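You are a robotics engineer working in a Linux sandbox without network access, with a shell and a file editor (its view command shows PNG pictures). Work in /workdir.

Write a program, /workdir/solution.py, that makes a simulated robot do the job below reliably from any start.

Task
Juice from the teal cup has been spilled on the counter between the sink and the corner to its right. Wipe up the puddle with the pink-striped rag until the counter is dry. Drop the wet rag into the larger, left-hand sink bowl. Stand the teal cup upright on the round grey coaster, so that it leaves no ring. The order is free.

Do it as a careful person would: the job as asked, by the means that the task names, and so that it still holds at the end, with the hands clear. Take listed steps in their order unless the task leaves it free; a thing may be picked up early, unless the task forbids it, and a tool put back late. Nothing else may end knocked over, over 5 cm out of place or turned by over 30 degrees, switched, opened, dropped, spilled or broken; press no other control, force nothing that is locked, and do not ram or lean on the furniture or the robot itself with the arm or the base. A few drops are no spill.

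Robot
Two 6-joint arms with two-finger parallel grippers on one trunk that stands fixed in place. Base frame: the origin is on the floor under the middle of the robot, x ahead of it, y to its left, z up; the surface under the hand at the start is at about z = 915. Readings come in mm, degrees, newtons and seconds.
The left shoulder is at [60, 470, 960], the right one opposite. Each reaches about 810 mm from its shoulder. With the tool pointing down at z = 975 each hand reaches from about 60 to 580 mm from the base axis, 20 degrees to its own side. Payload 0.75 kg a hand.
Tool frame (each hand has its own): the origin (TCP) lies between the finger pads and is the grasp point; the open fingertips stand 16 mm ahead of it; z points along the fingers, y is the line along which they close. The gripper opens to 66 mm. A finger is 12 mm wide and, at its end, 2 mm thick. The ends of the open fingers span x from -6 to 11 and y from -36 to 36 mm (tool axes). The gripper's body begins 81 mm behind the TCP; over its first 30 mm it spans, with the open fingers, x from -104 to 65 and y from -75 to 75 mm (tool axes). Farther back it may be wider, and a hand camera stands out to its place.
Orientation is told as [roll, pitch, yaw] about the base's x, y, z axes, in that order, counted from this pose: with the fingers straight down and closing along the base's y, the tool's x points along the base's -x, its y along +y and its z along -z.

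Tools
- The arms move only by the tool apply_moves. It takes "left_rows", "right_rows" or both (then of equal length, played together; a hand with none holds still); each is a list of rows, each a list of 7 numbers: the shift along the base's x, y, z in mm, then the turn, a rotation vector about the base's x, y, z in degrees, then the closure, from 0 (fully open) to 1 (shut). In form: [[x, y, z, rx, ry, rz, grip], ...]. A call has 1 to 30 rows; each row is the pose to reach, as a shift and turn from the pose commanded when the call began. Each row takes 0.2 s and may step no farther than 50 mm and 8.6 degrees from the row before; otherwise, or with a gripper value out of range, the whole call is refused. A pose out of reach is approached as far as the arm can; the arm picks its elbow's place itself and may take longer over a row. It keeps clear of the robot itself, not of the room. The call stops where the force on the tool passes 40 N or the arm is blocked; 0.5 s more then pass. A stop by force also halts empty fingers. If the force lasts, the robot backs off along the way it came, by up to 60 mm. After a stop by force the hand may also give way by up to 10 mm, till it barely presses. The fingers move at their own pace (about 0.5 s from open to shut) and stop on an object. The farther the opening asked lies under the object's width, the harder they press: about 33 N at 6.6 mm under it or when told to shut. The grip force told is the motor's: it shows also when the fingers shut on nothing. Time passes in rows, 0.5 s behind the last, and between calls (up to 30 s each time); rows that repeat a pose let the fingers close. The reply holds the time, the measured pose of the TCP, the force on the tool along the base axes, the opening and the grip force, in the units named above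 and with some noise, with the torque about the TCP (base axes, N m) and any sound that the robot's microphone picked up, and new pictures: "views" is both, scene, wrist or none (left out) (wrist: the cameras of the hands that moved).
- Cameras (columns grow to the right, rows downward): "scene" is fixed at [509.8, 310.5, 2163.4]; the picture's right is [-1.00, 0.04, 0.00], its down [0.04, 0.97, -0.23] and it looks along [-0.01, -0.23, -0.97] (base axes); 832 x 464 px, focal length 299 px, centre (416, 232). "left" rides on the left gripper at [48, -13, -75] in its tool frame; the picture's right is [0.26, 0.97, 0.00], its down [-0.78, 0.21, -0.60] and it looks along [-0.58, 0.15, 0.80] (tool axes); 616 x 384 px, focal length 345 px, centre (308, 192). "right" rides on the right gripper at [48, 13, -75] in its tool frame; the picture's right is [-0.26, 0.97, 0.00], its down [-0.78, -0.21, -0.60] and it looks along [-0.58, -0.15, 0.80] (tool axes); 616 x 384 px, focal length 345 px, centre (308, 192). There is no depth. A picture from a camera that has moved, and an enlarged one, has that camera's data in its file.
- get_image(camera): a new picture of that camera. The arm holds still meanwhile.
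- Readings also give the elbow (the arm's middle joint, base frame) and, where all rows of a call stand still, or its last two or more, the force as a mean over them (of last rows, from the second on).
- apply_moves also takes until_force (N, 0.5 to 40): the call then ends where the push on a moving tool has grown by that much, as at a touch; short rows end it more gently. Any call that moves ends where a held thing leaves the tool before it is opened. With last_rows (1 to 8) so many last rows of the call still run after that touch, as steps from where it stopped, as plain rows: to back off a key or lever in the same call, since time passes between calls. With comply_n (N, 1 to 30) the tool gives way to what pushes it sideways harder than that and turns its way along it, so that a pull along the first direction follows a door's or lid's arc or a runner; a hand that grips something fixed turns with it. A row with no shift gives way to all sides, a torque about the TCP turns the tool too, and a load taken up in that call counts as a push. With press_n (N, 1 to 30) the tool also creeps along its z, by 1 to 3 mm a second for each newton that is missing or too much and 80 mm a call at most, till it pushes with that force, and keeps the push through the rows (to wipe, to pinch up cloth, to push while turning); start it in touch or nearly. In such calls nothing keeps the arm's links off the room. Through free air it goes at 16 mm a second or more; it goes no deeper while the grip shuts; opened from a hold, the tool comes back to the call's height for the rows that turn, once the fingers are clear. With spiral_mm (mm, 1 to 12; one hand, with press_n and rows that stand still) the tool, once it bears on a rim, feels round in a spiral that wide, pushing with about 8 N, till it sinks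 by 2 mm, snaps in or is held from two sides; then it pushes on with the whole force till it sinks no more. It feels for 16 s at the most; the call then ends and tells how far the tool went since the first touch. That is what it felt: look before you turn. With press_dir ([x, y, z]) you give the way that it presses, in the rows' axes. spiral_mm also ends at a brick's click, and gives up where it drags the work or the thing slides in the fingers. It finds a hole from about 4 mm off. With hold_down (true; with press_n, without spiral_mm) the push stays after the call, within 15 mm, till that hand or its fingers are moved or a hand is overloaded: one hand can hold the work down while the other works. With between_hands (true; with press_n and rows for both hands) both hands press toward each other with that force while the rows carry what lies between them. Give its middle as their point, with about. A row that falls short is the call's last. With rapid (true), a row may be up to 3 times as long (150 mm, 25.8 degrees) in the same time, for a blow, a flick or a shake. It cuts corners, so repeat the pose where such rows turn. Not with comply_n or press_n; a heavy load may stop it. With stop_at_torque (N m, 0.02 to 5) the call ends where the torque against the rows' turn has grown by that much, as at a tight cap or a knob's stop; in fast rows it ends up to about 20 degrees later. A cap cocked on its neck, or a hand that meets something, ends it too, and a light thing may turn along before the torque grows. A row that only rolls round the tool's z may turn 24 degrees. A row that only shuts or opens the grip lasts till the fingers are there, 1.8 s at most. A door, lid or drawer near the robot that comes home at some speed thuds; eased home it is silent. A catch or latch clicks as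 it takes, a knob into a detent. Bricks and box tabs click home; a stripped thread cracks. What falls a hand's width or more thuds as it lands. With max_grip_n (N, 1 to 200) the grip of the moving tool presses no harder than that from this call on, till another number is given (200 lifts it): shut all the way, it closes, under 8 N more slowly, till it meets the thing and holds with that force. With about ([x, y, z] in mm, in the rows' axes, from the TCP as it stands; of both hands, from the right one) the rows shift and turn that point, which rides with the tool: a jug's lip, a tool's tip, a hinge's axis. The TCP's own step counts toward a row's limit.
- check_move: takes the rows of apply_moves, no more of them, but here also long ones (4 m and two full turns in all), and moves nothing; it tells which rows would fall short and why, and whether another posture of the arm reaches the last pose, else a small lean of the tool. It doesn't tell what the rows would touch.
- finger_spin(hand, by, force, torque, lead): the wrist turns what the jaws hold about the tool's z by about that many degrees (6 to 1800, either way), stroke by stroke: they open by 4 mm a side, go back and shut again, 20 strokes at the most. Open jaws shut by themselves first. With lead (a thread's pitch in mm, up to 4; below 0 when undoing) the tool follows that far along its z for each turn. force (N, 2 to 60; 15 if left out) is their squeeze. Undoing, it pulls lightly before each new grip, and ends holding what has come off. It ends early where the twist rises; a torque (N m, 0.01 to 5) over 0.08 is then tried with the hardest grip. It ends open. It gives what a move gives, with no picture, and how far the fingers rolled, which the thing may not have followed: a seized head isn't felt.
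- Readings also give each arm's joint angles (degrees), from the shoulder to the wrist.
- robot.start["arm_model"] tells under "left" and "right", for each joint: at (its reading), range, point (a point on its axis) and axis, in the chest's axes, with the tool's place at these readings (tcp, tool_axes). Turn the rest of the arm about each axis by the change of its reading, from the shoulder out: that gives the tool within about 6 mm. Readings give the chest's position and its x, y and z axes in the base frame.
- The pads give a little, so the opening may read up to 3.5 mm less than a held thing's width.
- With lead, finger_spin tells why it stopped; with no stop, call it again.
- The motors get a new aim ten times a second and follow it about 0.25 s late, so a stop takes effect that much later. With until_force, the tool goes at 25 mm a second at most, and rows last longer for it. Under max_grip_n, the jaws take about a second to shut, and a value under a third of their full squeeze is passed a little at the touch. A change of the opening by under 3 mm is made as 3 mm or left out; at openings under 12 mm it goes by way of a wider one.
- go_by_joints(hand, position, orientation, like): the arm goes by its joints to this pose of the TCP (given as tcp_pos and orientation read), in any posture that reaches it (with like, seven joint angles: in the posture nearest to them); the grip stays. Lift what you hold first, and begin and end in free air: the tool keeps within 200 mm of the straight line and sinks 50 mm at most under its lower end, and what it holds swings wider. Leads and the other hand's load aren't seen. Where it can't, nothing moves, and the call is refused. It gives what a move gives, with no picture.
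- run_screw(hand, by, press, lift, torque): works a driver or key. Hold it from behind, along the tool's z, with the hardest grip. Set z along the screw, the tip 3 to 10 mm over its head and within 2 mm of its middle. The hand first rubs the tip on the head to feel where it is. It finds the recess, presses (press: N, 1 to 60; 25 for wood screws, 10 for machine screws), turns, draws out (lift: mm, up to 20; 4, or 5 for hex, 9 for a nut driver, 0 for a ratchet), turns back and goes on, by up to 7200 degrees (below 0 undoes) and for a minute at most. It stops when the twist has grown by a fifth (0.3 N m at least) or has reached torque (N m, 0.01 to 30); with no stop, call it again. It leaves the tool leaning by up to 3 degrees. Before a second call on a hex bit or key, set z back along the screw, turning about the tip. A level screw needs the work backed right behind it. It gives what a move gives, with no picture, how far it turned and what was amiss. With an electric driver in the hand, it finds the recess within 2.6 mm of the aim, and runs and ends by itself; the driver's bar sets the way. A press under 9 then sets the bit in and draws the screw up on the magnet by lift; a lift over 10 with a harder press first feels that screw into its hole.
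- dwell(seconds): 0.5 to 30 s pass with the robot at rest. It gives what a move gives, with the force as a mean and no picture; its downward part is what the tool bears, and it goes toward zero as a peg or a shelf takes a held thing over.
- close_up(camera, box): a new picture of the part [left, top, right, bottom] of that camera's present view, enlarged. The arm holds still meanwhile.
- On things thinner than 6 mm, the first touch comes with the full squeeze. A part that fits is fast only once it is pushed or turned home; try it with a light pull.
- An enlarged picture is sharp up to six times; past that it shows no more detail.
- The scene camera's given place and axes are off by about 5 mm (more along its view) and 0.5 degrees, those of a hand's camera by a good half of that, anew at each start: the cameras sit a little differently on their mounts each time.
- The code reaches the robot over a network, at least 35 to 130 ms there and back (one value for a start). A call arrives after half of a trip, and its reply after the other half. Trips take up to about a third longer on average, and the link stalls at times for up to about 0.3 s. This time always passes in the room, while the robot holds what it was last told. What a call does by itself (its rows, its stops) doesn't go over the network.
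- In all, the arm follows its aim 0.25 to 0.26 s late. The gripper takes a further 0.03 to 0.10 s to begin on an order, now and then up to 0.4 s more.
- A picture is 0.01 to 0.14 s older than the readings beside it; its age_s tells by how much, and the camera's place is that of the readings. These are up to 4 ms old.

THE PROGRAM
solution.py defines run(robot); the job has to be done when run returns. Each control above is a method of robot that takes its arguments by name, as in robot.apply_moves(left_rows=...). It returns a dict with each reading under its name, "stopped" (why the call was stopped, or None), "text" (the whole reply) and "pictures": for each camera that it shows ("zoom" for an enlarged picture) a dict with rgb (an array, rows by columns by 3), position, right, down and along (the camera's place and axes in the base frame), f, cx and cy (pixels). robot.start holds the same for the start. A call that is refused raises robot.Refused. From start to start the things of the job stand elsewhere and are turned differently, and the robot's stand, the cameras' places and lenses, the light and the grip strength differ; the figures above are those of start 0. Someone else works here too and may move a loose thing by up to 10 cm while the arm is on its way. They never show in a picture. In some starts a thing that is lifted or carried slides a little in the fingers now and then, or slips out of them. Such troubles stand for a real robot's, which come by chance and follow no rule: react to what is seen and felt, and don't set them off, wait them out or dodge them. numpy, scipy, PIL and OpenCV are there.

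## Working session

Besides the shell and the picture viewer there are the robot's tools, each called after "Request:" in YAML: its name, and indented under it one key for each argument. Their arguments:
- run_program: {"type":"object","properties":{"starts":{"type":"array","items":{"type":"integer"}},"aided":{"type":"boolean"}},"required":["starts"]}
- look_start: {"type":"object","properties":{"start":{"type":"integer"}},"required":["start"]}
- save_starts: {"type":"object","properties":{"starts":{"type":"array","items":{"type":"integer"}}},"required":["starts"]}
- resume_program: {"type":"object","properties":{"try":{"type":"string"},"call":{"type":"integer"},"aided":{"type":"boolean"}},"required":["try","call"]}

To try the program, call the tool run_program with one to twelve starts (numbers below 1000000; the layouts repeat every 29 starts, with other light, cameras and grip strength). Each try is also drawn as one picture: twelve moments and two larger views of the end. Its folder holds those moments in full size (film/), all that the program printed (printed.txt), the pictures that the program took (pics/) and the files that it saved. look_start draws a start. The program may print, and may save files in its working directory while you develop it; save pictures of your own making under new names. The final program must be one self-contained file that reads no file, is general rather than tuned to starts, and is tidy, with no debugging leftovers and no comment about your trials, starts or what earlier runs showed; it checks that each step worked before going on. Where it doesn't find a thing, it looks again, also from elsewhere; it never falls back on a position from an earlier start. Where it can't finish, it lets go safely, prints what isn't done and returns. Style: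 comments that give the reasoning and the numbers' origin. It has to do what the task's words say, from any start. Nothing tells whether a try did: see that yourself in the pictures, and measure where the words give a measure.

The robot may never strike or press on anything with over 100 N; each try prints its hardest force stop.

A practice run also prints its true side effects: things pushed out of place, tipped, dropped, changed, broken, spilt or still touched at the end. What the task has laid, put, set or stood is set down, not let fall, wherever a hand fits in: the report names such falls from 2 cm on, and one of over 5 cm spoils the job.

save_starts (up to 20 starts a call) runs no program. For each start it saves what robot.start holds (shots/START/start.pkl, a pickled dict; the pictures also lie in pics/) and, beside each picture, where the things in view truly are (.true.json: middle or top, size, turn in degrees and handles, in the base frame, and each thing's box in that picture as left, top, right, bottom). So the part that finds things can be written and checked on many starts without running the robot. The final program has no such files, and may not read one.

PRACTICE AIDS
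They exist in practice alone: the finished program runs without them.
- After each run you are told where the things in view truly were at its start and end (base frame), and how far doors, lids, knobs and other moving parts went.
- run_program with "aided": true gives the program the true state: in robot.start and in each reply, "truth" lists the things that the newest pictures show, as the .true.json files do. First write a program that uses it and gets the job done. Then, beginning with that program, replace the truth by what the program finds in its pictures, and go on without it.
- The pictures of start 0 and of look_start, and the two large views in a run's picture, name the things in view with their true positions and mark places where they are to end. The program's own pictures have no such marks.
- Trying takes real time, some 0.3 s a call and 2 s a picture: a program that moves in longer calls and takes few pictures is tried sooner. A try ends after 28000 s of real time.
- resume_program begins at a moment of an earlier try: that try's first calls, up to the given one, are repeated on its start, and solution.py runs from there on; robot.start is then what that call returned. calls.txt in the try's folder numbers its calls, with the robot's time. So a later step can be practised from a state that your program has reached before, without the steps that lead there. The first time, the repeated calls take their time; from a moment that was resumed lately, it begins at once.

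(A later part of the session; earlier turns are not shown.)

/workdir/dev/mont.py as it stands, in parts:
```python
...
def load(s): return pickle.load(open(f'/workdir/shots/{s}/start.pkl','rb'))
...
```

```bash
cd /workdir && cat dev/p1_see.py
```

```text
"""Wipe up the juice, drop the rag into the large sink bowl, stand the cup on the coaster.

The right arm moves the cup and wipes. It cannot reach the large bowl, so it hands the rag
to the left arm in the air.

All places are told in the frame of the scene camera (mm, degrees). That frame is off the
base frame by a centimetre or two, and the hands are off their readings by some degrees. So
before fine work a hand finds its own true pose, by matching the granite's speckles in its
camera with those in the scene camera.
"""
import cv2
import numpy as np
from scipy.optimize import least_squares
from scipy.spatial import KDTree
from scipy.spatial.transform import Rotation

# The kitchen's things, as measured in pictures of them.
COUNTER = 915.0
CUP_RADIUS, CUP_WALL, CUP_HEIGHT = 37.0, 3.5, 85.0
HANDLE_BAR = 68.0                   # from the cup's axis to the middle of the handle's outer bar
HANDLE_SPAN = (23.0, 67.0)          # heights of the handle's lower and upper bar
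COASTER_RADIUS, COASTER_HEIGHT = 45.0, 6.0
# Bowls: middle (from the large bowl's middle), half sizes, corner radius, level of the floor.
LARGE_BOWL = ((0.0, 0.0), (211.0, 207.0), 125.0, 685.0)
SMALL_BOWL = ((-27.0, -375.0), (185.0, 141.0), 90.0, 725.0)

# Where to search: the counter within reach of the right arm, and of the left arm.
RIGHT_AREA = ((180.0, -800.0), (760.0, 160.0))
LEFT_AREA = ((220.0, -120.0), (950.0, 950.0))

# The gripper, from its description.
FINGER_TIP = 16.0                   # the fingertips stand this far ahead of the TCP
FULL_OPENING = 66.0
UP = np.array([0.0, 0.0, 1.0])


# ------------------------------------------------------------------------------ geometry

def turn(vector):
    """The matrix of a rotation vector in degrees."""
    return Rotation.from_rotvec(np.asarray(vector, float), degrees=True).as_matrix()


def heading(degrees):
    """The level unit vector of an azimuth."""
    return np.array([np.cos(np.radians(degrees)), np.sin(np.radians(degrees)), 0.0])


def azimuth(vector):
    return np.degrees(np.arctan2(vector[1], vector[0]))


def wrap(degrees):
    return (degrees + 180.0) % 360.0 - 180.0


def at(place, z):
    return np.array([place[0], place[1], z], float)


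def apart(a, b):
    """The distance of two places as seen from above."""
    return float(np.hypot(a[0] - b[0], a[1] - b[1]))


def around(place, radius):
    """The square area round a place."""
    return np.asarray(place[:2]) - radius, np.asarray(place[:2]) + radius


def distance_to(cells, points):
    """For each point the level distance to the nearest of the cells."""
    return KDTree(cells[:, :2]).query(points[..., :2])[0]


def outside_bowl(xy, bowl):
    """Distance from a bowl's edge, below 0 inside; xy counts from the large bowl's middle."""
    middle, half, radius, _ = bowl
    q = np.abs(np.asarray(xy) - middle) - (np.array(half) - radius)
    return np.linalg.norm(np.maximum(q, 0), axis=-1) + np.minimum(q.max(axis=-1), 0) - radius


# ------------------------------------------------------------------------------ pictures

class View:
    """A picture with its camera.

    Colours are kept as logarithms, in which exposure and colour cast are mere offsets.
    The cast is the granite's own log(R/G) and log(G/B) in this camera.
    """

    def __init__(self, picture, cast):
        rgb = np.asarray(picture["rgb"], np.float32)
        red, green, blue = np.moveaxis(np.log(rgb + 6.0), 2, 0)     # +6 quiets the grain in black
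        self.rgb = rgb
        self.logs = np.dstack([(red + green + blue) / 3, red - green, green - blue])
        self.free = np.ones(rgb.shape[:2], np.uint8)                # not covered by the fingers
        self.cast = np.asarray(cast, np.float32)
        self.position = np.array(picture["position"], float)
        self.axes = np.array([picture["right"], picture["down"], picture["along"]], float)
        self.f = float(picture["f"])
        self.centre = np.array([picture["cx"], picture["cy"]]) - 0.5

    def project(self, points, error=np.zeros(6)):
        """Pixels of points, with the camera shifted and turned by error."""
        local = (np.asarray(points, float) - self.position - error[:3]) @ turn(error[3:])
        local = local @ self.axes.T
        return self.centre + self.f * local[..., :2] / np.maximum(local[..., 2:], 1.0)

    def move(self, shift, rotation):
        self.position = self.position + shift
        self.axes = self.axes @ rotation.T

    def carry_to(self, point, z):
        """Where the line of sight through a point meets the level z."""
        ray = np.asarray(point, float) - self.position
        return self.position + ray * ((z - self.position[2]) / ray[..., 2:])

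    def mask_fingers(self, tcp, axes, opening):
        """Each finger is a wedge that widens from its tip till it leaves the picture."""
        for side in (-1, 1):
            near, far = side * (opening / 2 - 3), side * (opening / 2 + 24)
            tip = [(x, y, FINGER_TIP + 2) for x in (-9, 14) for y in (near, near + side * 8)]
            root = [(x, y, -35) for x in (-16, 24) for y in (near, far)]
            tip, root = (self.project(tcp + np.array(p) @ axes.T) for p in (tip, root))
            outline = np.vstack([tip, root, root + 4 * (root - tip.mean(axis=0))])
            cv2.fillConvexPoly(self.free, cv2.convexHull(outline.astype(np.int32)), 0)

    def sample(self, points, step=0.0):
        """Light, redness and yellowness (over the granite's) at points, and which are seen."""
        pixels = self.project(points).astype(np.float32)
        u, v = pixels[..., 0], pixels[..., 1]
        distance = np.linalg.norm(points.reshape(-1, 3).mean(axis=0) - self.position)
        sigma = 0.4 * step * self.f / distance      # averages the pixels that one step spans
        logs = cv2.GaussianBlur(self.logs, (0, 0), sigma) if sigma > 0.4 else self.logs
        values = cv2.remap(logs, u, v, cv2.INTER_LINEAR, borderMode=cv2.BORDER_REPLICATE)
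        values[..., 1:] -= self.cast
        return values, cv2.remap(self.free, u, v, cv2.INTER_NEAREST) > 0


class Plan:
    """Views redrawn from straight above, true to scale on the level z; rows run along x."""

    def __init__(self, views, area, z, step):
        self.low, self.z, self.step = np.asarray(area[0], float), z, step
        x, y = np.meshgrid(*(np.arange(a, b, step) for a, b in zip(*area)), indexing="ij")
        self.points = np.dstack([x, y, np.full_like(x, z)])
        values = np.zeros(x.shape + (3,), np.float32)
        self.seen = np.zeros(x.shape, bool)
        for view in views:
            new, seen = view.sample(self.points, step)
            # Beyond 65 degrees from the vertical a pixel covers too much of the counter.
            ray = self.points - view.position
            seen &= ~self.seen & (np.hypot(ray[..., 0], ray[..., 1]) < -2.15 * ray[..., 2])
            values[seen] = new[seen]
            self.seen |= seen
        self.light, self.red, self.yellow = np.moveaxis(values, 2, 0)
        self.warm = self.red + self.yellow      # juice +0.5, granite 0 +- 0.15, slate -0.27
        self.pink = self.red - self.yellow      # the rag's stripes +0.45, granite 0 +- 0.07
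        self.stone = self.seen & (np.abs(self.red) < 0.13) & (np.abs(self.pink) < 0.2)

    def blur(self, values, mm, where=None):
        """A Gaussian mean over the cells that are seen (or over those given)."""
        weight = (self.seen if where is None else where).astype(np.float32)
        total, count = (cv2.GaussianBlur(a, (0, 0), mm / self.step)
                        for a in (values.astype(np.float32) * weight, weight))
        return total / (count + 1e-4)

    def ring_mean(self, values, inner, outer):
        """For each cell the mean on a ring round it; unseen cells count as 0."""
        n = int(outer / self.step) + 1
        radius = self.step * np.hypot(*np.mgrid[-n:n + 1, -n:n + 1])
        ring = np.clip(np.minimum(radius - inner, outer - radius) / self.step + 0.5, 0, 1)
        return cv2.filter2D((values * self.seen).astype(np.float32), -1, ring / ring.sum(),
                            borderType=cv2.BORDER_CONSTANT)

    def morph(self, values, operation, mm):
        n = int(mm / self.step) | 1
        disc = cv2.getStructuringElement(cv2.MORPH_ELLIPSE, (n, n))
        return cv2.morphologyEx(values.astype(np.float32), operation, disc)

    def peak(self, score):
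        index = np.unravel_index(np.argmax(score), score.shape)
        return self.points[index].copy(), float(score[index])

    def within(self, place, radius):
        return np.linalg.norm(self.points[..., :2] - place[:2], axis=-1) < radius

    def speckles(self):
        """The granite's pattern, freed from shading and grain; sharp edges are clipped."""
        return np.clip(self.blur(self.light, 1.5) - self.blur(self.light, 7.5), -0.3, 0.3) * self.seen


def granite_cast(views, area):
    """Granite fills most of the area's brighter part, so it gives the median colour."""
    plan = Plan(views, area, COUNTER, 6.0)
    if plan.seen.sum() < 100:
        return views[0].cast
    bright = plan.seen & (plan.light > np.percentile(plan.light[plan.seen], 35))
    return views[0].cast + [np.median(plan.red[bright]), np.median(plan.yellow[bright])]


# ------------------------------------------------------------------------------ the hand's true pose

def match_patches(view, chart, size, reach):
    """Pairs of places: where the view shows a patch of speckles, and where the chart has it."""
    area = chart.low, chart.points[-1, -1, :2] + chart.step / 2
    plan = Plan([view], area, COUNTER, chart.step)
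    half, slack = int(size / 2 / plan.step), int(reach / plan.step)
    mine, theirs = plan.speckles(), np.pad(chart.speckles(), slack)
    shown, true = [], []
    for i in range(half, mine.shape[0] - half, half * 2 // 3):
        for j in range(half, mine.shape[1] - half, half * 2 // 3):
            patch = np.s_[i - half:i + half + 1, j - half:j + half + 1]
            if not plan.seen[patch].all() or np.std(plan.pink[patch]) > 0.1:
                continue                                        # hidden, or a coloured thing
            window = theirs[i - half:i + half + 2 * slack + 1, j - half:j + half + 2 * slack + 1]
            fit = cv2.matchTemplate(window, mine[patch], cv2.TM_CCOEFF_NORMED)
            _, best, _, (b, a) = cv2.minMaxLoc(fit)
            if best < 0.6 or not (0 < a < 2 * slack and 0 < b < 2 * slack):
                continue
            lines = fit[a - 1:a + 2, b], fit[a, b - 1:b + 2]    # a parabola's top on each axis
            fine = [(p - r) / (2 * (p - 2 * q + r) - 1e-9) for p, q, r in lines]
            offset = (np.array([a, b]) + fine - slack) * plan.step
            shown.append(plan.points[i, j])
            true.append(plan.points[i, j] + at(offset, 0.0))
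    return np.reshape(shown, (-1, 3)), np.reshape(true, (-1, 3))


def register(view, chart):
    """Moves the view's camera to where it truly is. Returns the matched places, or None."""
    before = view.position, view.axes
    # A patch of 42 mm holds a dozen speckles. A reach of 54 mm covers the scene camera's error
    # and 6 degrees at the hand; the second pass refines.
    for reach in (54.0, 9.0):
        shown, places = match_patches(view, chart, 42.0, reach)
        pixels, agree = view.project(shown), None
        if len(pixels) >= 15:
            _, agree = cv2.findHomography(pixels, places[:, :2], cv2.RANSAC, 2.5)
        if agree is None or agree.sum() < max(15, 0.4 * len(pixels)):
            view.position, view.axes = before
            return None
        pixels, places = pixels[agree.ravel() > 0], places[agree.ravel() > 0]
        # The weak pull towards no error (10 mm, 3 degrees) steadies a fit on few patches.
        error = least_squares(
            lambda e: np.r_[(view.project(places, e) - pixels).ravel(), e[:3] / 10, e[3:] / 3],
            np.zeros(6), loss="soft_l1").x
        view.move(error[:3], turn(error[3:]))
    return places


def register_shift(view, chart):
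    """As register, for a nearly known camera that sees little granite: it is only shifted."""
    shown, places = match_patches(view, chart, 27.0, 12.0)
    if len(places) < 5:
        return None
    shift = np.median(places - shown, axis=0)
    agree = np.linalg.norm(places - shown - shift, axis=1) < 2.0
    if agree.sum() < max(5, 0.6 * len(agree)):
        return None
    view.move(shift, np.eye(3))
    return places[agree]


# ------------------------------------------------------------------------------ finding things

def tealness(red):
    """0 to 1. Redness is about -0.15 on slate and white china, and under -0.5 on the glaze."""
    return np.clip((-red - 0.25) / 0.25, 0, 1)


def find_cup(views, area, foot=COUNTER):
    """The middle of the upright cup's foot, from its teal rim round a pale inside."""
    inner = CUP_RADIUS - CUP_WALL
    for step in (1.5, 0.5):
        plan = Plan(views, area, foot + CUP_HEIGHT, step)
        teal = tealness(plan.red)
        shows = plan.ring_mean(plan.seen, inner, CUP_RADIUS)    # the fingers may hide half of it
        rim, score = plan.peak((plan.ring_mean(teal, inner, CUP_RADIUS)
                                - plan.ring_mean(teal, inner - 5.5, inner - 1.5))
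                               / np.maximum(shows, 0.55))
        area = around(rim, CUP_RADIUS + 8)
    # A whole rim gives 0.5 to 0.7, the bare outline of the cup's side under 0.2.
    return at(rim, foot) if score > 0.3 else None


def behind_cup(view, points, cup, margin):
    """Which points lie within the outline of the cup's body in this view."""
    hidden = np.zeros(points.shape[:-1], bool)
    for height in np.linspace(0, CUP_HEIGHT, 9):
        through = view.carry_to(points, cup[2] + height)
        hidden |= np.linalg.norm(through[..., :2] - cup[:2], axis=-1) < CUP_RADIUS + margin
    return hidden


HANDLE_AZIMUTHS = np.arange(-180.0, 180.0, 5.0)


def handle_votes(view, cup):
    """For each azimuth: above 0 if the handle is seen there, below if not, 0 if it is hidden."""
    loop = [(r, z) for r in np.linspace(CUP_RADIUS + 8, HANDLE_BAR - 5, 5) for z in HANDLE_SPAN]
    loop += [(HANDLE_BAR, z) for z in np.linspace(HANDLE_SPAN[0] + 6, HANDLE_SPAN[1] - 6, 7)]
    points = np.array([[cup + r * heading(a) + z * UP for r, z in loop] for a in HANDLE_AZIMUTHS])
    values, seen = view.sample(points, 2.0)
    seen &= ~behind_cup(view, points, cup, 3.0)
    return ((2 * tealness(values[..., 1]) - 1) * seen).mean(axis=1)


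def find_coaster(views, area, cup):
    """The middle of the coaster's top: a disc of slate with a sharp edge and granite round it.

    The cup hides part of it when it stands on it or near it; that part counts for nothing.
    """
    def mean(inner, outer, least):
        """The mean of what shows of a ring; it is weakened where less than least shows."""
        shows = plan.ring_mean(plan.seen, inner, outer)
        return plan.ring_mean(slate, inner, outer) / np.maximum(shows, least)

    r = COASTER_RADIUS
    for step in (1.5, 0.5):
        plan = Plan(views, area, COUNTER + COASTER_HEIGHT, step)
        if cup is not None:
            plan.seen &= ~behind_cup(views[0], plan.points, cup, 1.5)
        red = plan.blur(plan.red, 1.2)
        slate = np.clip((-0.07 - red) / 0.05, -1, 1) * (red > -0.4)     # slate is -0.13, granite 0
        edge = (mean(r - 5, r - 0.5, 0.4) - mean(r + 0.5, r + 5, 0.4)) / 2
        middle, score = plan.peak(edge + np.minimum(mean(0, r - 1, 0.15), -mean(r + 1, r + 13, 0.5)))
        area = around(middle, r + 18)
    # The coaster gives 1.3 to 1.8; glare and the cup's glow on the granite give less than 1.
    return middle if score > 1.05 else None


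def juice_in(plan):
    return plan.seen & (plan.blur(plan.warm, 1.5) > 0.33) & (plan.blur(plan.pink, 1.5) < 0.12)


def find_puddle(views, area):
    """The places that the puddle covers: an orange patch with granite all round it."""
    plan = Plan(views, area, COUNTER, 1.5)
    juice = plan.morph(juice_in(plan), cv2.MORPH_OPEN, 4.0)
    # Wooden fronts are as orange as juice, but they go on beyond a puddle's size.
    middle, score = plan.peak(plan.ring_mean(juice, 0, 35) - 2 * plan.ring_mean(juice, 60, 85)
                              - np.maximum(0.6 - plan.ring_mean(plan.stone, 60, 85), 0))
    if score < 0.2:
        return None
    # Closing bridges the white glints on the juice.
    _, labels = cv2.connectedComponents(plan.morph(juice, cv2.MORPH_CLOSE, 12.0).astype(np.uint8))
    label = np.bincount(labels[plan.within(middle, 35) & (labels > 0)]).argmax()
    return plan.points[(labels == label) & plan.within(middle, 75)]


def sharp_spots(view):
    """The pixels of a strongly enlarged picture that have sharp edges or glints, as drops do.

    Granite is blurred at that scale: its finest detail is the camera's grain, plus less than
    a fifth of its detail at 3.5 times that size. Drops have over three times as much.
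    """
    def detail(size):
        smooth = [cv2.GaussianBlur(view.logs[..., 0], (0, 0), size * s) for s in (0.7, 1.22, 1.58)]
        return np.sqrt(cv2.GaussianBlur((smooth[0] - 2 * smooth[1] + smooth[2]) ** 2, (0, 0), 1.5))

    fine = detail(1.0)
    grain = cv2.medianBlur(cv2.resize(fine, None, fx=1 / 8, fy=1 / 8, interpolation=cv2.INTER_AREA), 5)
    grain = cv2.resize(grain, fine.shape[::-1])
    return fine > 3.2 * np.hypot(grain, 0.2 * detail(3.5)) + 1e-4


def find_wet(view, puddle, cup):
    """The places where juice or drops are left, on the puddle's site and 30 mm round it."""
    plan = Plan([view], (puddle.min(axis=0)[:2] - 30, puddle.max(axis=0)[:2] + 30), COUNTER, 1.0)
    u, v = np.moveaxis(view.project(plan.points).astype(np.float32), 2, 0)
    drops = cv2.remap(sharp_spots(view).astype(np.uint8), u, v, cv2.INTER_NEAREST) > 0
    wet = drops | (plan.morph(juice_in(plan), cv2.MORPH_OPEN, 9.0) > 0)
    near = distance_to(puddle, plan.points) < 30
    return plan.points[wet & near & plan.seen & ~behind_cup(view, plan.points, cup, 12.0)]


def rag_in(plan):
    """The cells on the rag: narrow pink stripes on a pale ground, some 25 mm apart."""
    pink = plan.blur(plan.pink, 1.5) * plan.seen
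    light = plan.light - np.median(plan.light[plan.seen])
    # The red lids in the rack are redder than the stripes, the wooden doors darker.
    stripes = ((plan.morph(pink, cv2.MORPH_TOPHAT, 24.0) > 0.15) & (pink > 0.24)
               & (plan.morph(plan.red, cv2.MORPH_DILATE, 9.0) < 0.65) & (light > -0.5))
    cloth = plan.morph(plan.morph(stripes, cv2.MORPH_CLOSE, 36.0), cv2.MORPH_OPEN, 20.0)
    return (cloth > 0) & plan.seen


def find_rag(views, area, z=COUNTER + 6):
    """The places that the rag covers, as if it lay on the level z."""
    plan = Plan(views, area, z, 2.0)
    if not plan.seen.any():
        return None
    count, labels = cv2.connectedComponents(rag_in(plan).astype(np.uint8))
    if count < 2:
        return None
    cells = plan.points[labels == 1 + np.bincount(labels.ravel())[1:].argmax()]
    # Spread out it covers 250 square cm; crumpled and half hidden, a tenth of that.
    return cells if len(cells) * plan.step ** 2 > 1500 else None


def find_sink(views, area):
    """The middle of the large bowl, by fitting the outline of both bowls to the picture's edges.

    Slopes are complex numbers here. Their product scores an edge from darker steel out to
    brighter granite; its square scores any edge along the outline, as where the steel glares.
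    """
    plan = Plan(views, area, COUNTER, 4.0)
    n = int(540 / plan.step)
    xy = np.moveaxis(np.mgrid[-n:n + 1, -n:n + 1] * plan.step, 0, 2)
    distance = np.minimum(outside_bowl(xy, LARGE_BOWL), outside_bowl(xy, SMALL_BOWL))
    line = np.exp(-(distance / 5) ** 2)
    outward, edge = (np.dstack(np.gradient(values, plan.step)) @ [1, 1j]
                     for values in (distance, plan.blur(plan.light, 4.0)))
    edge *= plan.morph(plan.seen, cv2.MORPH_ERODE, 30.0) / np.hypot(np.abs(edge), 0.012)
    score = sum(cv2.filter2D(part(edge ** power), -1, part(outward ** power) * line / line.sum(),
                             borderType=cv2.BORDER_CONSTANT)
                for power in (1, 2) for part in (np.real, np.imag))
    middle, best = plan.peak(score)
    # The true place gives 0.7 to 1.2, the counter's other edges less than 0.6.
    return middle if best > 0.6 else None
```

```bash
cd /workdir && cat dev/rec.py dev/build.sh dev/n.sh dev/pic.py; ls runs dev
```

```text
import pickle, time
np.set_printoptions(precision=1, suppress=True, linewidth=250)
_LOG=[]; _NOTES=open('notes.txt','w'); _T=[0.0]
def note(*a):
    print(len(_LOG),'%.1f'%_T[0],*[('%.2f'%x if isinstance(x,float) else x) for x in a],file=_NOTES,flush=True)
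_peak=Plan.peak
def _pk(s,sc):
    import sys
    p,v=_peak(s,sc); note('   peak',sys._getframe(1).f_code.co_name,s.step,p[:2],v); return p,v
Plan.peak=_pk
class _Rec:
    def __init__(s,r): s._r=r; s.start=r.start; s.Refused=r.Refused
    def __getattr__(s,n):
        f=getattr(s._r,n)
        def g(**k):
            o=f(**k); _LOG.append((n,k,o)); _T[0]=o.get('t',_T[0])
            tr=o.get('truth') if n!='apply_moves' else None
            for t in (tr['things'] if isinstance(tr,dict) else tr or []):
                if t['name']=='teal coffee cup': note('      TRUE cup',(np.array(t['centre'])-18*heading(t['yaw']))[:2],'foot',t.get('foot_top_z'),'yaw',t['yaw'],'tilt',t.get('tilt'))
            return o
        return g
_run=run
def run(robot):
    try: _run(_Rec(robot))
    finally: pickle.dump([('start',{},robot.start)]+_LOG,open('log.pkl','wb'))
#!/bin/bash
cd /workdir
if [ "$1" = dev ]; then cat dev/p1_see.py dev/p2_act.py dev/rec.py $2 > solution.py
else cat dev/p1_see.py dev/p2_act.py | grep -v '# DEV$' > solution.py; fi
python -m py_compile solution.py && rm -rf __pycache__ && wc -l solution.py
#!/bin/bash
# n.sh run from to [grep]
sed -E 's/F \[[^]]*\]//; s/, .press_dir.*\}//; s/  +/ /g; s/\. / /g' /workdir/runs/$1/notes.txt | awk -v a=$2 -v b=$3 '$1>=a && $1<=b' | grep -Ev "${4:-peak}" | cut -c1-150
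# usage: pic.py run cols scale idx...   (idx into log.pkl)
import sys,pickle; sys.path.insert(0,'/workdir/dev')
from mont import *
L=pickle.load(open(f'/workdir/runs/{sys.argv[1]}/log.pkl','rb')); sc=float(sys.argv[3]); ims=[]
for i in map(int,sys.argv[4:]):
    for n,p in L[i][2].get('pictures',{}).items(): ims.append(lab(cv2.resize(p['rgb'],None,fx=sc,fy=sc,interpolation=cv2.INTER_AREA),f'{i} {n}'))
Image.fromarray(grid(ims,int(sys.argv[2]))).save('/workdir/dev/a.png')
dev:
a.png
b.png
build.sh
feat.py
lib0.py
m_right.png
m_scene.png
mont.py
n.sh
p1_see.py
p2_act.py
pic.py
rec.py
reg.py
reg2.py
show.py
summ.py
t_co.py
t_drop.py
t_hand.py
t_lay.py
t_see.py
t_sink.py
t_sink2.py
when.py

runs:
002_start1
004_start1
005_start1
006_start1
007_start1
008_start0
008_start10
008_start13
008_start2
008_start21
008_start23
008_start24
008_start26
008_start3
008_start5
008_start7
008_start9
009_start0
009_start2
009_start7
010_start0
010_start2
010_start24
010_start7
```

```bash
cd /workdir && dev/n.sh 010_start0 0 400 'peak [a-z_]* 1.50|peak find_s|peak find_p' | tail -150 | cut -c1-135 | head -110
```

```text
76 85.3 peak find_cup 0.50 [ 384 -512.5] 0.66
76 85.3 hand sees cup [ 384 -512.5 921 ]
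77 86.8 right 3 goal [ 384 -477.2 1037 0 0 0 ] at [ 388.6 -476.8 1041.3 -0 -0.7 -0.2] open 46.00 
78 86.8 right look 114 error [-8.6 1.5 -0.4 -0.2 1.9 2.5]
78 86.8 peak find_cup 0.50 [ 382.5 -513 ] 0.62
78 86.8 hand sees cup [ 382.5 -513 921 ]
78 86.8 grasp (0, 0)
79 88.3 right 4 goal [ 382.5 -477.8 991 0 0 0 ] at [ 384.2 -475.2 991.9 0 -0.6 -0.1] open 46.00 
80 89.1 right 1 goal [ 382.5 -477.8 991 0 0 0 ] at [ 383.3 -477.6 989.7 -0 -0.1 0.5] open 46.00 
81 89.1 right look 35 error [-9 2.8 -0.4 -0.5 1.9 2.4]
81 89.1 peak find_cup 0.50 [ 382.5 -511 ] 0.67
81 89.1 hand sees cup [ 382.5 -511 921 ]
82 91.1 right 4 goal [ 382.5 -476.4 990.3 -0.3 -0 0.2] at [ 382.4 -476.7 989.5 -0.4 0.1 0.4] open 5.00 
83 91.1 right look None error [-9 2.8 -0.4 -0.5 1.9 2.4]
83 91.1 peak find_cup 0.50 [ 380.5 -511.5] 0.45
83 91.1 hand sees cup [ 380.5 -511.5 921 ]
84 92.2 right 2 goal [ 382.4 -476.7 1005.5 -0.4 0.1 0.4] at [ 380.3 -476.9 996.9 -0.3 1.2 0.4] open 5.00 
85 93.0 right 1 goal [ 382.4 -476.7 1005.5 -0.4 0.1 0.4] at [ 382.8 -477 1002.9 -0.3 0.8 0.4] open 5.00 
86 94.0 right 1 goal [ 380.4 -478 1005.5 -0.4 0.1 0.4] at [ 382.7 -477.1 1003.9 -0.3 0.9 0.4] open 5.00 
87 94.7 right 1 goal [ 378.4 -479.2 1005.5 -0.4 0.1 0.4] at [ 381.7 -479.2 1005.9 -0.3 0.2 0.4] open 5.00 
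88 94.7 right look 10 error [-8.4 1.1 -0.5 -0.5 2 2.4]
89 95.7 right 1 goal [ 378.4 -479.2 1000.5 -0.4 0.1 0.4] at [ 378.2 -480.6 1001.2 -0.3 0.2 0.4] open 5.00 
90 96.4 right 1 goal [ 378.4 -479.2 994.5 -0.4 0.1 0.4] at [ 377.4 -478.9 995.3 -0.3 -0.1 0.4] open 5.00 
91 98.4 right 7 goal [ 377.9 -479.1 994.9 -0.3 0 0.4] at [ 377.3 -478.5 989.8 -0.3 -0.6 0.3] open 5.00 {'press_n': 3 
92 98.4 right look 5 error [-8.4 1.1 -0.5 -0.5 1.9 2.4]
92 98.4 peak find_cup 0.50 [ 375 -513.] 0.43
92 98.4 hand sees cup [ 375 -513 921.]
93 100.5 right 7 goal [ 377.3 -478.5 989.8 -0.3 -0.6 0.3] at [ 377.4 -478.5 989.8 -0.3 -0.6 0.3] open 5.00 {'press_n': 3 
94 101.9 right 3 goal [ 377.4 -478.5 989.8 -0.3 -0.6 0.3] at [ 377.2 -478.5 989.4 -0.3 -0.6 0.3] open 33.00 
95 103.3 right 4 goal [ 377.2 -478.5 1057 -0.3 -0.6 0.3] at [ 377.9 -478.7 1049.8 -0.3 0 0.3] open 33.00 
96 106.5 right 13 goal [ 60.2 -229.8 1150 0 0 60 ] at [ 60.9 -231.5 1155.4 0.8 -1.3 59.8] open 65.90 
98 106.5 peak find_cup 0.50 [ 378 -513.] 0.45
98 106.5 found upright cup [ 378 -513 915.] 1
98 106.5 peak find_coaster 0.50 [ 367.5 -570 ] 1.06
98 106.5 found coaster [ 367.5 -570 921 ] 1
99 106.5 peak find_cup 0.50 [ 378 -512.5] 0.50
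99 106.5 cup [ 378 -512.5 915 ] coaster [ 367.5 -570 921 ] off 58.45 handle 175.00
100 110.2 right 12 goal [ 328 -512.5 1090 0 0 -0 ] at [ 323.9 -509.9 1092.3 0.1 -0.2 0.5] open 65.90 
101 110.2 right look 271 error [-9 3.2 -1.4 -0.1 1.9 2.5]
101 110.2 peak find_cup 0.50 [ 378.5 -510.5] 0.41
101 110.2 hand sees cup [ 378.5 -510.5 915 ]
102 111.6 right 3 goal [ 378.5 -475.2 1055 0 0 0 ] at [ 376.9 -476 1056.5 0.1 -0.2 0.1] open 46.00 
103 111.6 right look 132 error [-9.6 0.9 -0.7 -0.2 1.9 2.4]
103 111.6 peak find_cup 0.50 [ 376 -513.] 0.50
103 111.6 hand sees cup [ 376 -513 915.]
104 113.0 right 3 goal [ 376 -477.8 1031 0 0 0 ] at [ 378.8 -477.2 1036.4 0 -0.6 0 ] open 46.00 
105 113.0 right look 106 error [-8.8 1.5 -1.4 -0.3 1.8 2.5]
105 113.0 peak find_cup 0.50 [ 376 -513.] 0.50
105 113.0 hand sees cup [ 376 -513 915.]
105 113.0 grasp (0, 0)
106 114.6 right 4 goal [ 376 -477.8 985 0 0 0 ] at [ 376.9 -476.6 987.5 -0.1 -0.5 -0.1] open 46.00 
107 114.6 right look 32 error [-8 3.2 -1.2 -0.6 1.8 2.3]
107 114.6 peak find_cup 0.50 [ 376.5 -512 ] 0.55
107 114.6 hand sees cup [ 376.5 -512 915 ]
108 116.4 right 4 goal [ 377.2 -475.5 986.4 -0.4 -0.3 -0.2] at [ 377.4 -475.8 986 -0.4 -0.3 -0.3] open 5.20 
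109 116.4 right look 5 error [-8.8 1.3 -1.2 -0.6 1.8 2.3]
109 116.4 peak find_cup 0.50 [ 375 -515.] 0.41
109 116.4 hand sees cup [ 375 -515 915.]
110 117.8 right 3 goal [ 376.6 -477.7 1008 -0.4 -0.3 -0.3] at [ 374.7 -477.8 999.3 -0.4 1.2 -0.3] open 5.00 
111 118.5 right 1 goal [ 376.6 -477.7 1008 -0.4 -0.3 -0.3] at [ 377.3 -477.6 1002.8 -0.4 0.6 -0.3] open 5.00 
112 119.3 right 1 goal [ 376.6 -477.7 1008 -0.4 -0.3 -0.3] at [ 376.8 -477.3 1007.1 -0.4 0 -0.3] open 5.00 
113 120.3 right 2 goal [ 372.8 -505.2 1008 -0.4 -0.3 -0.3] at [ 374.9 -503.8 1009.3 -0.4 -0.4 -0.3] open 5.00 
114 121.2 right 2 goal [ 369.1 -532.7 1008 -0.4 -0.3 -0.3] at [ 370.6 -531.8 1009.6 -0.2 -0.5 -0.3] open 5.00 
115 121.2 right look 9 error [-9 3.4 -1.2 -0.6 1.8 2.3]
116 122.2 right 1 goal [ 369.1 -532.7 1003 -0.4 -0.3 -0.3] at [ 369.5 -533.4 1006.3 -0.1 -0.7 -0.3] open 5.00 
117 122.9 right 1 goal [ 369.1 -532.7 997 -0.4 -0.3 -0.3] at [ 368.2 -533.2 998.1 -0.1 -0.8 -0.4] open 5.00 
118 124.9 right 7 goal [ 368.7 -533 997.5 -0.3 -0.5 -0.3] at [ 367.7 -533.2 991.9 -0.3 -1.1 -0.4] open 5.00 {'press_n': 3 
119 124.9 right look None error [-9 3.4 -1.2 -0.6 1.8 2.3]
119 124.9 peak find_cup 0.50 [ 365 -569.5] 0.42
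119 124.9 hand sees cup [ 365 -569.5 921 ]
120 126.0 right 2 goal [ 367.7 -533.2 1001.9 -0.3 -1.1 -0.4] at [ 365.7 -532.8 994.8 -0.1 -0.3 -0.4] open 5.00 
121 126.8 right 1 goal [ 367.7 -533.2 1001.9 -0.3 -1.1 -0.4] at [ 368.5 -533.9 999.6 -0.6 -0.8 -0.4] open 5.00 
122 126.8 right look 5 error [-8.7 3.6 -1.2 -0.6 1.8 2.3]
123 128.9 right 7 goal [ 368.4 -533.3 1000.7 -0.5 -0.9 -0.4] at [ 370.2 -534 997.1 -0.8 -1.4 -0.4] open 5.00 {'press_n': 3 
124 128.9 right look 5 error [-8.8 3.3 -1.2 -0.6 1.8 2.3]
124 128.9 peak find_cup 0.50 [ 368.5 -574.5] 0.44
124 128.9 hand sees cup [ 368.5 -574.5 921 ]
125 130.1 right 2 goal [ 370.1 -534.3 1007.1 -0.8 -1.4 -0.4] at [ 369.1 -534 1000.1 -0.6 -0.8 -0.3] open 5.00 
126 130.8 right 1 goal [ 370.1 -534.3 1007.1 -0.8 -1.4 -0.4] at [ 369.8 -534.3 1007.5 -0.7 -1.2 -0.3] open 5.00 
127 130.8 right look 7 error [-9 3.6 -1.2 -0.6 1.8 2.3]
128 131.8 right 1 goal [ 369.1 -529.8 1008.1 -0.8 -1.4 -0.4] at [ 370 -530.1 1009.8 -0.7 -1.6 -0.9] open 5.00 
129 132.5 right 1 goal [ 369.1 -529.8 1002.1 -0.8 -1.4 -0.4] at [ 369.6 -529.4 1005.5 -0.8 -1.8 -0.7] open 5.00 
130 134.5 right 7 goal [ 369.4 -529.6 1003.8 -0.8 -1.6 -0.5] at [ 369 -529.2 998.4 -0.8 -2.1 -0.6] open 5.00 {'press_n': 3 
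131 134.5 right look None error [-9 3.6 -1.2 -0.6 1.8 2.3]
131 134.5 peak find_cup 0.50 [ 367.5 -571 ] 0.45
131 134.5 hand sees cup [ 367.5 -571 921 ]
132 136.7 right 7 goal [ 369 -529.2 998.4 -0.8 -2.1 -0.6] at [ 369.1 -529.4 991.7 -0.9 -2.6 -0.6] open 5.00 {'press_n': 3 
133 138.0 right 3 goal [ 369.1 -529.4 991.7 -0.9 -2.6 -0.6] at [ 368.8 -529.7 990.2 -1.1 -2.6 -0.4] open 33.20 
134 139.4 right 4 goal [ 368.8 -529.7 1057 -1.1 -2.6 -0.4] at [ 368.9 -529.7 1049.5 -1.1 -1.8 -0.2] open 33.20 
135 142.7 right 14 goal [ 60.2 -229.8 1150 0 0 60 ] at [ 61.3 -229.9 1158 0.6 -1.2 60.1] open 65.90 
137 142.7 peak find_cup 0.50 [ 368.5 -579.5] 0.46
137 142.7 found upright cup [ 368.5 -579.5 915 ] 1
137 142.7 peak find_coaster 0.50 [ 376 -515.] 1.75
137 142.7 found coaster [ 376 -515 921.] 1
138 142.7 peak find_cup 0.50 [ 368.5 -578.5] 0.58
138 142.7 cup [ 368.5 -578.5 915 ] coaster [ 376 -515 921.] off 63.94 handle 160.00
139 146.7 right 13 goal [ 318.5 -578.5 1090 0 0 0 ] at [ 313.2 -574.6 1093.1 0.1 -0.2 0.5] open 65.90 
140 146.7 right look 333 error [-9.2 5.4 -2.2 0.2 1.9 2.6]
140 146.7 peak find_cup 0.50 [ 368 -578.] 0.50
140 146.7 hand sees cup [ 368 -578 915.]
141 148.2 right 3 goal [ 368 -542.8 1055 0 0 0 ] at [ 366.2 -542.1 1055.9 0.1 -0.2 -0.1] open 46.00 
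142 148.2 right look 158 error [-9.3 2.4 -1 0.1 1.9 2.4]
142 148.2 peak find_cup 0.50 [ 367 -578.] 0.62
142 148.2 hand sees cup [ 367 -578 915.]
143 149.6 right 3 goal [ 367 -542.8 1031 0 0 0 ] at [ 370.8 -544.3 1035.8 -0.4 -0.7 -0.3] open 46.00 
144 149.6 right look 118 error [-8.9 2.6 -1.1 0.1 1.9 2.5]
144 149.6 peak find_cup 0.50 [ 367 -578.] 0.63
144 149.6 hand sees cup [ 367 -578 915.]
144 149.6 grasp (0, 0)
145 151.2 right 4 goal [ 367 -542.8 985 0 0 0 ] at [ 368 -543.2 987.5 -0.4 -0.4 0.3] open 46.00 
```

View /workdir/start0/pics/000_scene.png

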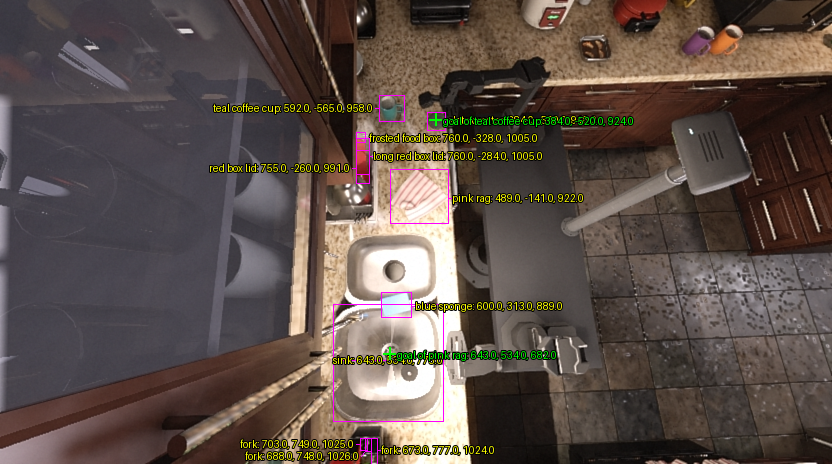

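```bash
cd /workdir && dev/n.sh 010_start0 145 400 'peak [a-z_]* 1.50|peak find_s|peak find_p' | cut -c1-135; echo; dev/n.sh 010_start0 0 75 'peak [a-z_]* 1.50|peak find_s|peak find_p|goal' | cut -c1-110
```

```text
145 151.2 right 4 goal [ 367 -542.8 985 0 0 0 ] at [ 368 -543.2 987.5 -0.4 -0.4 0.3] open 46.00 
146 151.2 right look 31 error [-10 -1.1 -0.4 0.7 1.9 3.5]
146 151.2 peak find_cup 0.50 [ 366.5 -584 ] 0.58
146 151.2 hand sees cup [ 366.5 -584 915 ]
147 153.0 right 4 goal [ 366.4 -546.7 987 0.4 -0.2 1.2] at [ 366.7 -546.5 985.6 0.4 -0 1.3] open 5.70 
148 153.0 right look None error [-10 -1.1 -0.4 0.7 1.9 3.5]
148 153.0 peak find_cup 0.50 [ 363 -583.5] 0.39
148 153.0 hand sees cup [ 363 -583.5 915 ]
149 154.3 right 3 goal [ 366.7 -546.5 1007.6 0.4 -0 1.3] at [ 365.6 -546.2 996.6 0.8 1.1 1.3] open 5.70 
150 155.3 right 2 goal [ 366.7 -546.5 1007.6 0.4 -0 1.3] at [ 367.6 -546.8 1004.2 0.7 1 1.3] open 5.70 
151 156.2 right 2 goal [ 373.2 -512.3 1007.6 0.4 -0 1.3] at [ 373.7 -513.8 1007.2 0.5 0.6 1.3] open 13.00 
152 157.2 right 2 goal [ 379.7 -478 1007.6 0.4 -0 1.3] at [ 377.5 -478.8 1008 0.1 0.1 1.1] open 5.70 
153 157.2 right look 7 error [-7.5 -3.1 -0.4 0.7 1.9 3.5]
154 158.2 right 1 goal [ 379.7 -478 1002.6 0.4 -0 1.3] at [ 383.3 -478.2 1007.9 0.1 -0.8 1.4] open 5.70 
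155 158.9 right 1 goal [ 379.7 -478 1002.6 0.4 -0 1.3] at [ 379.9 -477.1 1002.9 0.5 -0.1 1.4] open 5.70 
156 159.7 right 1 goal [ 379.7 -478 996.6 0.4 -0 1.3] at [ 379 -478.2 998.5 0.5 -0.1 1.3] open 5.70 
157 161.6 right 7 goal [ 379.4 -478.1 997.6 0.5 -0.1 1.3] at [ 380.1 -477.9 997.8 0.6 -0.5 1.3] open 5.70 {'press_n': 3 
158 161.6 right look 6 error [-7.6 -2 -0.4 0.7 1.9 3.5]
158 161.6 peak find_cup 0.50 [ 375 -512.5] 0.55
158 161.6 hand sees cup [ 375 -512.5 921 ]
159 162.8 right 2 goal [ 380 -476.8 1007.8 0.6 -0.5 1.3] at [ 377.2 -476.8 1000.9 0.6 0.5 1.4] open 5.70 
160 163.6 right 1 goal [ 380 -476.8 1007.8 0.6 -0.5 1.3] at [ 380.1 -476.9 1005.6 0.6 -0.1 1.3] open 5.70 
161 163.6 right look 6 error [-7.8 -2.2 -0.4 0.7 1.9 3.5]
162 164.5 right 1 goal [ 381 -479.3 1008.8 0.6 -0.5 1.3] at [ 380.4 -479.2 1007.1 0.6 -0.2 1.3] open 5.70 
163 165.3 right 1 goal [ 381 -479.3 1002.8 0.6 -0.5 1.3] at [ 382.1 -479.3 1007.2 0.6 -0.7 1.3] open 5.70 
164 166.0 right 1 goal [ 381 -479.3 1002.8 0.6 -0.5 1.3] at [ 382.9 -479.4 1004.6 0.6 -1.1 1.3] open 5.70 
165 168.0 right 7 goal [ 381.9 -479.3 1003.7 0.6 -0.8 1.3] at [ 382.2 -479.5 998.2 0.6 -1.3 1.2] open 5.70 {'press_n': 3 
166 168.0 right look 8 error [-7.8 -1.7 -0.4 0.7 1.9 3.5]
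166 168.0 peak find_cup 0.50 [ 376.5 -515 ] 0.53
166 168.0 hand sees cup [ 376.5 -515 921 ]
167 170.2 right 7 goal [ 382.2 -479 998.2 0.6 -1.3 1.2] at [ 382.5 -479 998.1 0.5 -1.8 1.2] open 5.70 {'press_n': 3 
168 171.5 right 3 goal [ 382.5 -479 998.1 0.5 -1.8 1.2] at [ 382.4 -478.9 996.9 0.5 -1.9 1.2] open 32.50 
169 172.7 right 3 goal [ 382.4 -478.9 1057 0.5 -1.9 1.2] at [ 382.4 -479.3 1049.5 0.6 -1.2 1.1] open 32.50 
170 175.9 right 13 goal [ 60.2 -229.8 1150 0 0 60 ] at [ 61.2 -230.6 1156.5 0.9 -0.9 59.7] open 65.50 
172 175.9 peak find_cup 0.50 [ 393 -514.5] 0.46
172 175.9 found upright cup [ 393 -514.5 915 ] 1
172 175.9 peak find_coaster 0.50 [ 378.5 -514.5] 1.37
172 175.9 found coaster [ 378.5 -514.5 921 ] 1
173 175.9 peak find_cup 0.50 [ 392 -512.5] 0.54
173 175.9 peak find_coaster 0.50 [ 378 -514.] 1.49
173 175.9 cup [ 392 -512.5 921 ] coaster [ 378 -514 921.] off 14.08 handle 165.00

5 5.8 found sink [632 536 915.] 1
5 5.8 found puddle [ 552.9 -357 915 ] 2046
7 5.8 peak find_cup 0.50 [ 600 -560.] 0.52
7 5.8 found upright cup [ 600 -560 915.] 1
7 5.8 peak find_coaster 0.50 [ 376 -514.5] 1.68
7 5.8 found coaster [ 376 -514.5 921 ] 1
8 5.8 peak find_cup 0.50 [ 600 -559.5] 0.58
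8 5.8 cup [ 600 -559.5 915 ] coaster [ 376 -514.5 921 ] off 228.48 handle -180.00
10 11.2 right look 45 error [-10.9 3.8 -3.3 -0 1.7 2.4]
10 11.2 peak find_cup 0.50 [ 598 -560.5] 0.59
10 11.2 hand sees cup [ 598 -560.5 915 ]
12 13.4 right look 37 error [-7.3 5.8 -4.9 0 2 2.5]
12 13.4 peak find_cup 0.50 [ 603 -641.5] 0.35
12 13.4 hand sees cup [ 603 -641.5 915 ]
14 14.7 right look 22 error [-5.9 7.2 -5 0.5 2.3 2.7]
14 14.7 peak find_cup 0.50 [ 605.5 -644 ] 0.62
14 14.7 hand sees cup [ 605.5 -644 915 ]
16 16.3 right look 57 error [-4.6 7.7 -5 0.5 2.3 2.7]
16 16.3 peak find_cup 0.50 [ 604 -643.5] 0.77
16 16.3 hand sees cup [ 604 -643.5 915 ]
16 16.3 grasp (30, 24)
21 20.2 right look 13 error [-4.8 8.2 -5 0.5 2.3 2.7]
21 20.2 peak find_cup 0.50 [ 583.5 -629 ] 0.23
21 20.2 hand sees cup None
26 27.5 peak find_cup 0.50 [ 604 -642.] 0.49
26 27.5 found upright cup [ 604 -642 915.] 1
26 27.5 peak find_coaster 0.50 [ 376 -514.] 1.66
26 27.5 found coaster [ 376 -514 921.] 1
27 27.5 peak find_cup 0.50 [ 605 -644.] 0.54
27 27.5 cup [ 605 -644 915.] coaster [ 376 -514 921.] off 263.33 handle -180.00
29 32.6 right look 27 error [-8.2 5.5 -1.4 0.4 2.4 2.4]
29 32.6 peak find_cup 0.50 [ 605 -642.5] 0.47
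29 32.6 hand sees cup [ 605 -642.5 915 ]
31 34.8 right look 18 error [-7.2 5.2 -4.4 0.5 2.2 2.6]
31 34.8 peak find_cup 0.50 [ 605 -644.] 0.64
31 34.8 hand sees cup [ 605 -644 915.]
33 36.2 right look 52 error [-6.3 6.9 -4.4 0.5 2.2 2.6]
33 36.2 peak find_cup 0.50 [ 602.5 -644.5] 0.74
33 36.2 hand sees cup [ 602.5 -644.5 915 ]
33 36.2 grasp (30, 24)
37 39.4 right look 21 error [-8 7.3 -4.4 0.5 2.2 2.6]
37 39.4 peak find_cup 0.50 [ 540 -600.5] 0.22
37 39.4 hand sees cup None
42 46.7 peak find_cup 0.50 [ 604 -642.] 0.49
42 46.7 found upright cup [ 604 -642 915.] 1
42 46.7 peak find_coaster 0.50 [ 376 -514.5] 1.66
42 46.7 found coaster [ 376 -514.5 921 ] 1
43 46.7 peak find_cup 0.50 [ 605 -643.5] 0.54
43 46.7 cup [ 605 -643.5 915 ] coaster [ 376 -514.5 921 ] off 262.83 handle -180.00
45 51.8 right look 26 error [-8.1 5.2 -1 0.5 2.5 2.3]
45 51.8 peak find_cup 0.50 [ 605.5 -643 ] 0.48
45 51.8 hand sees cup [ 605.5 -643 915 ]
47 53.9 right look 16 error [-7.2 5.4 -4.4 0.5 2.2 2.6]
47 53.9 peak find_cup 0.50 [ 605 -644.5] 0.64
47 53.9 hand sees cup [ 605 -644.5 915 ]
52 57.9 right look 65 error [-6.5 6.6 -4.4 0.5 2.2 2.6]
52 57.9 peak find_cup 0.50 [ 603 -645.] 0.66
52 57.9 hand sees cup [ 603 -645 915.]
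52 57.9 grasp (30, 24)
54 59.5 right look 27 error [-6.3 7.3 -4.4 0.5 2.2 2.6]
54 59.5 peak find_cup 0.50 [ 601.5 -644.5] 0.32
54 59.5 hand sees cup [ 601.5 -644.5 915 ]
56 61.5 right look 25 error [-6.9 6.7 -4.4 0.5 2.2 2.6]
56 61.5 peak find_cup 0.50 [ 594 -643.] 0.33
56 61.5 hand sees cup [ 594 -643 915.]
60 66.9 right look 67 error [-5.7 3.8 -4.4 0.5 2.2 2.6]
65 71.6 right look 27 error [-6 4.7 -4.4 0.5 2.2 2.6]
65 71.6 peak find_cup 0.50 [ 376.5 -515 ] 0.33
65 71.6 hand sees cup [ 376.5 -515 921 ]
71 80.1 peak find_cup 0.50 [ 385 -514.] 0.46
71 80.1 found upright cup [ 385 -514 915.] 1
71 80.1 peak find_coaster 0.50 [ 376.5 -514 ] 1.39
71 80.1 found coaster [ 376.5 -514 921 ] 1
72 80.1 peak find_cup 0.50 [ 384 -512.5] 0.54
72 80.1 peak find_coaster 0.50 [ 376.5 -514 ] 1.52
72 80.1 cup [ 384 -512.5 921 ] coaster [ 376.5 -514 921 ] off 7.65 handle 175.00
74 83.8 right look 286 error [-9 3.2 -1.7 -0.2 1.9 2.5]
74 83.8 peak find_cup 0.50 [ 384.5 -512.5] 0.55
74 83.8 hand sees cup [ 384.5 -512.5 921 ]
```

```bash
cd /workdir && cat dev/lib0.py | head -40; cat dev/t_see.py | head -50; python - <<'E'
import pickle,numpy as np
L=pickle.load(open('runs/010_start0/log.pkl','rb'))
for i in range(147,158):
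    n,k,o=L[i]; print(i,n,o['t'],o.get('right_opening'),o.get('right_grip_force'),o.get('right_force'),o.get('right_torque'))
print(L[151][2]['text'][:900])
E
```

```text
import numpy as np, cv2, pickle, time
from scipy.spatial.transform import Rotation as Rot
np.set_printoptions(precision=1, suppress=True, linewidth=160)
R0=np.diag([-1.,1,-1])
def rpy(r,p,y): return Rot.from_euler('xyz',[r,p,y],degrees=True).as_matrix()@R0
def rotv(v): return Rot.from_rotvec(np.asarray(v,float),degrees=True).as_matrix()
def tool(yaw=0,lean=0,toward=0):
    a=np.radians(toward)
    return rotv(lean*np.array([np.sin(a),-np.cos(a),0]))@rpy(0,0,yaw)
def project(p,P):
    d=np.asarray(P,float)-p['position']; z=d@p['along']
    return np.stack([p['cx']+p['f']*(d@p['right'])/z,p['cy']+p['f']*(d@p['down'])/z],-1)
class Bot:
    def __init__(s,robot):
        s.r=robot; s.last=robot.start; s.log=[]; s.scene=robot.start.get('pictures',{}).get('scene')
        s.grip={h:(0. if s.last[h+'_opening']>60 else 1.) for h in('left','right')}
    def call(s,name,**k):
        t=time.time(); o=getattr(s.r,name)(**k)
        if 'left_tcp_pos' in o: s.last=o
        s.log.append((name,k,o)); s.dt=time.time()-t
        return o
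    def pose(s,h): return np.array(s.last[h+'_tcp_pos'],float), rpy(*s.last[h+'_orientation'])
    def rows(s,h,p,R,grip,step,turn=7):
        p0,Rm=s.pose(h)
        d=np.zeros(3) if p is None else np.asarray(p,float)-p0
        w=np.zeros(3) if R is None else Rot.from_matrix(R@Rm.T).as_rotvec(degrees=True)
        n=int(max(1,np.ceil(np.linalg.norm(d)/step),np.ceil(np.linalg.norm(w)/turn)))
        if grip is not None: s.grip[h]=grip
        return [[*(d*k/n),*(w*k/n),s.grip[h]] for k in range(1,n+1)]
    def go(s,h,p=None,R=None,grip=None,step=35,hold=0,**k):
        rows=s.rows(h,p,R,grip,step); rows+= [rows[-1]]*hold
        o=s.call('apply_moves',**{h+'_rows':[[float(x) for x in r] for r in rows]},**k)
        s.rep(h,p); return o
    def rep(s,h,p=None):
        o=s.last
        print(len(s.log),'t',o['t'],'real %.1f'%s.dt,h,'tgt',None if p is None else np.array(p),'at',o[h+'_tcp_pos'],o[h+'_orientation'],'F',o[h+'_force'],'open',o[h+'_opening'],o[h+'_grip_force'],'stop',o['stopped'])
    def zoom(s,pts,mag=None):
        uv=project(s.scene,pts); lo=uv.min(0); hi=uv.max(0)
        box=[int(max(0,lo[0])),int(max(0,lo[1])),int(min(832,hi[0]+1)),int(min(464,hi[1]+1))]
        o=s.call('close_up',camera='scene',box=box); z=o['pictures']['zoom']; print('zoom',box,z['rgb'].shape,z['f'],z['cx'],z['cy'],'real %.1f'%s.dt); return o
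import sys,pickle,time,re; sys.path.insert(0,'/workdir/dev')
src=open('/workdir/dev/p1_see.py').read()
exec(src)
np.set_printoptions(precision=1,suppress=True,linewidth=200)
from lib0 import thing, rpy
PK=[]
_pk=Plan.peak
def pk(s,sc):
    p,v=_pk(s,sc); far=~s.within(p,60); PK.append((round(v,2),round(float(sc[far].max()),2) if far.any() else None)); return p,v
Plan.peak=pk
def body(o):
    c=thing(o,'teal coffee cup'); return at(np.array(c['centre'])-18*heading(c['yaw']),915),c['yaw']
if __name__=='__main__':
  for s in [0,2,3,5,7,9,10,13,21,23,24,26]:
    L=pickle.load(open(f'/workdir/runs/008_start{s}/log.pkl','rb')); o=L[3][2]
    Z=[L[k][2]['pictures']['zoom'] for k in range(4,10)]
    cast=granite_cast([View(z,(0,0)) for z in Z[:2]],RIGHT_AREA); V=[View(z,cast) for z in Z]
    cupT,yaw=body(o); coT=np.array(thing(o,'slate coaster')['centre']); ragT=np.array(thing(o,'pink rag')['centre']); sk=np.array(thing(o,'sink')['centre'])
    t=time.time(); PK.clear(); d=lambda a,b: None if a is None else (a-b)[:2]
    cup=find_cup(V[:2],RIGHT_AREA); cup2=find_cup([V[3]],around(cup,60))
    hv=handle_votes(V[3],cup2)
    co=find_coaster(V[:2],RIGHT_AREA,cup); co2=find_coaster([V[4]],around(co,70),cup)
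    pu=find_puddle(V[:2],RIGHT_AREA); rg=find_rag(V[:2],RIGHT_AREA); si=find_sink([V[2]],LEFT_AREA)
    print(s,'cup',d(cup,cupT),d(cup2,cupT),'h %.0f %.2f'%(wrap(HANDLE_AZIMUTHS[hv.argmax()]-yaw),hv.max()),'co',d(co,coT),d(co2,coT),'pud',d(pu.mean(0),ragT),len(pu)*2.25,'rag',d(rg.mean(0),ragT),len(rg)*4,'sink',d(si,sk),'%.1fs'%(time.time()-t))
    print('    ',[PK[i] for i in (0,3,4,5,7,8,9)])
147 apply_moves 153.0 5.7 33.3 [0.1, 0.5, 2.6] [0.06, 0.2, 0.01]Traceback (most recent call last):
  File "<stdin>", line 4, in <module>
KeyError: 't'
```

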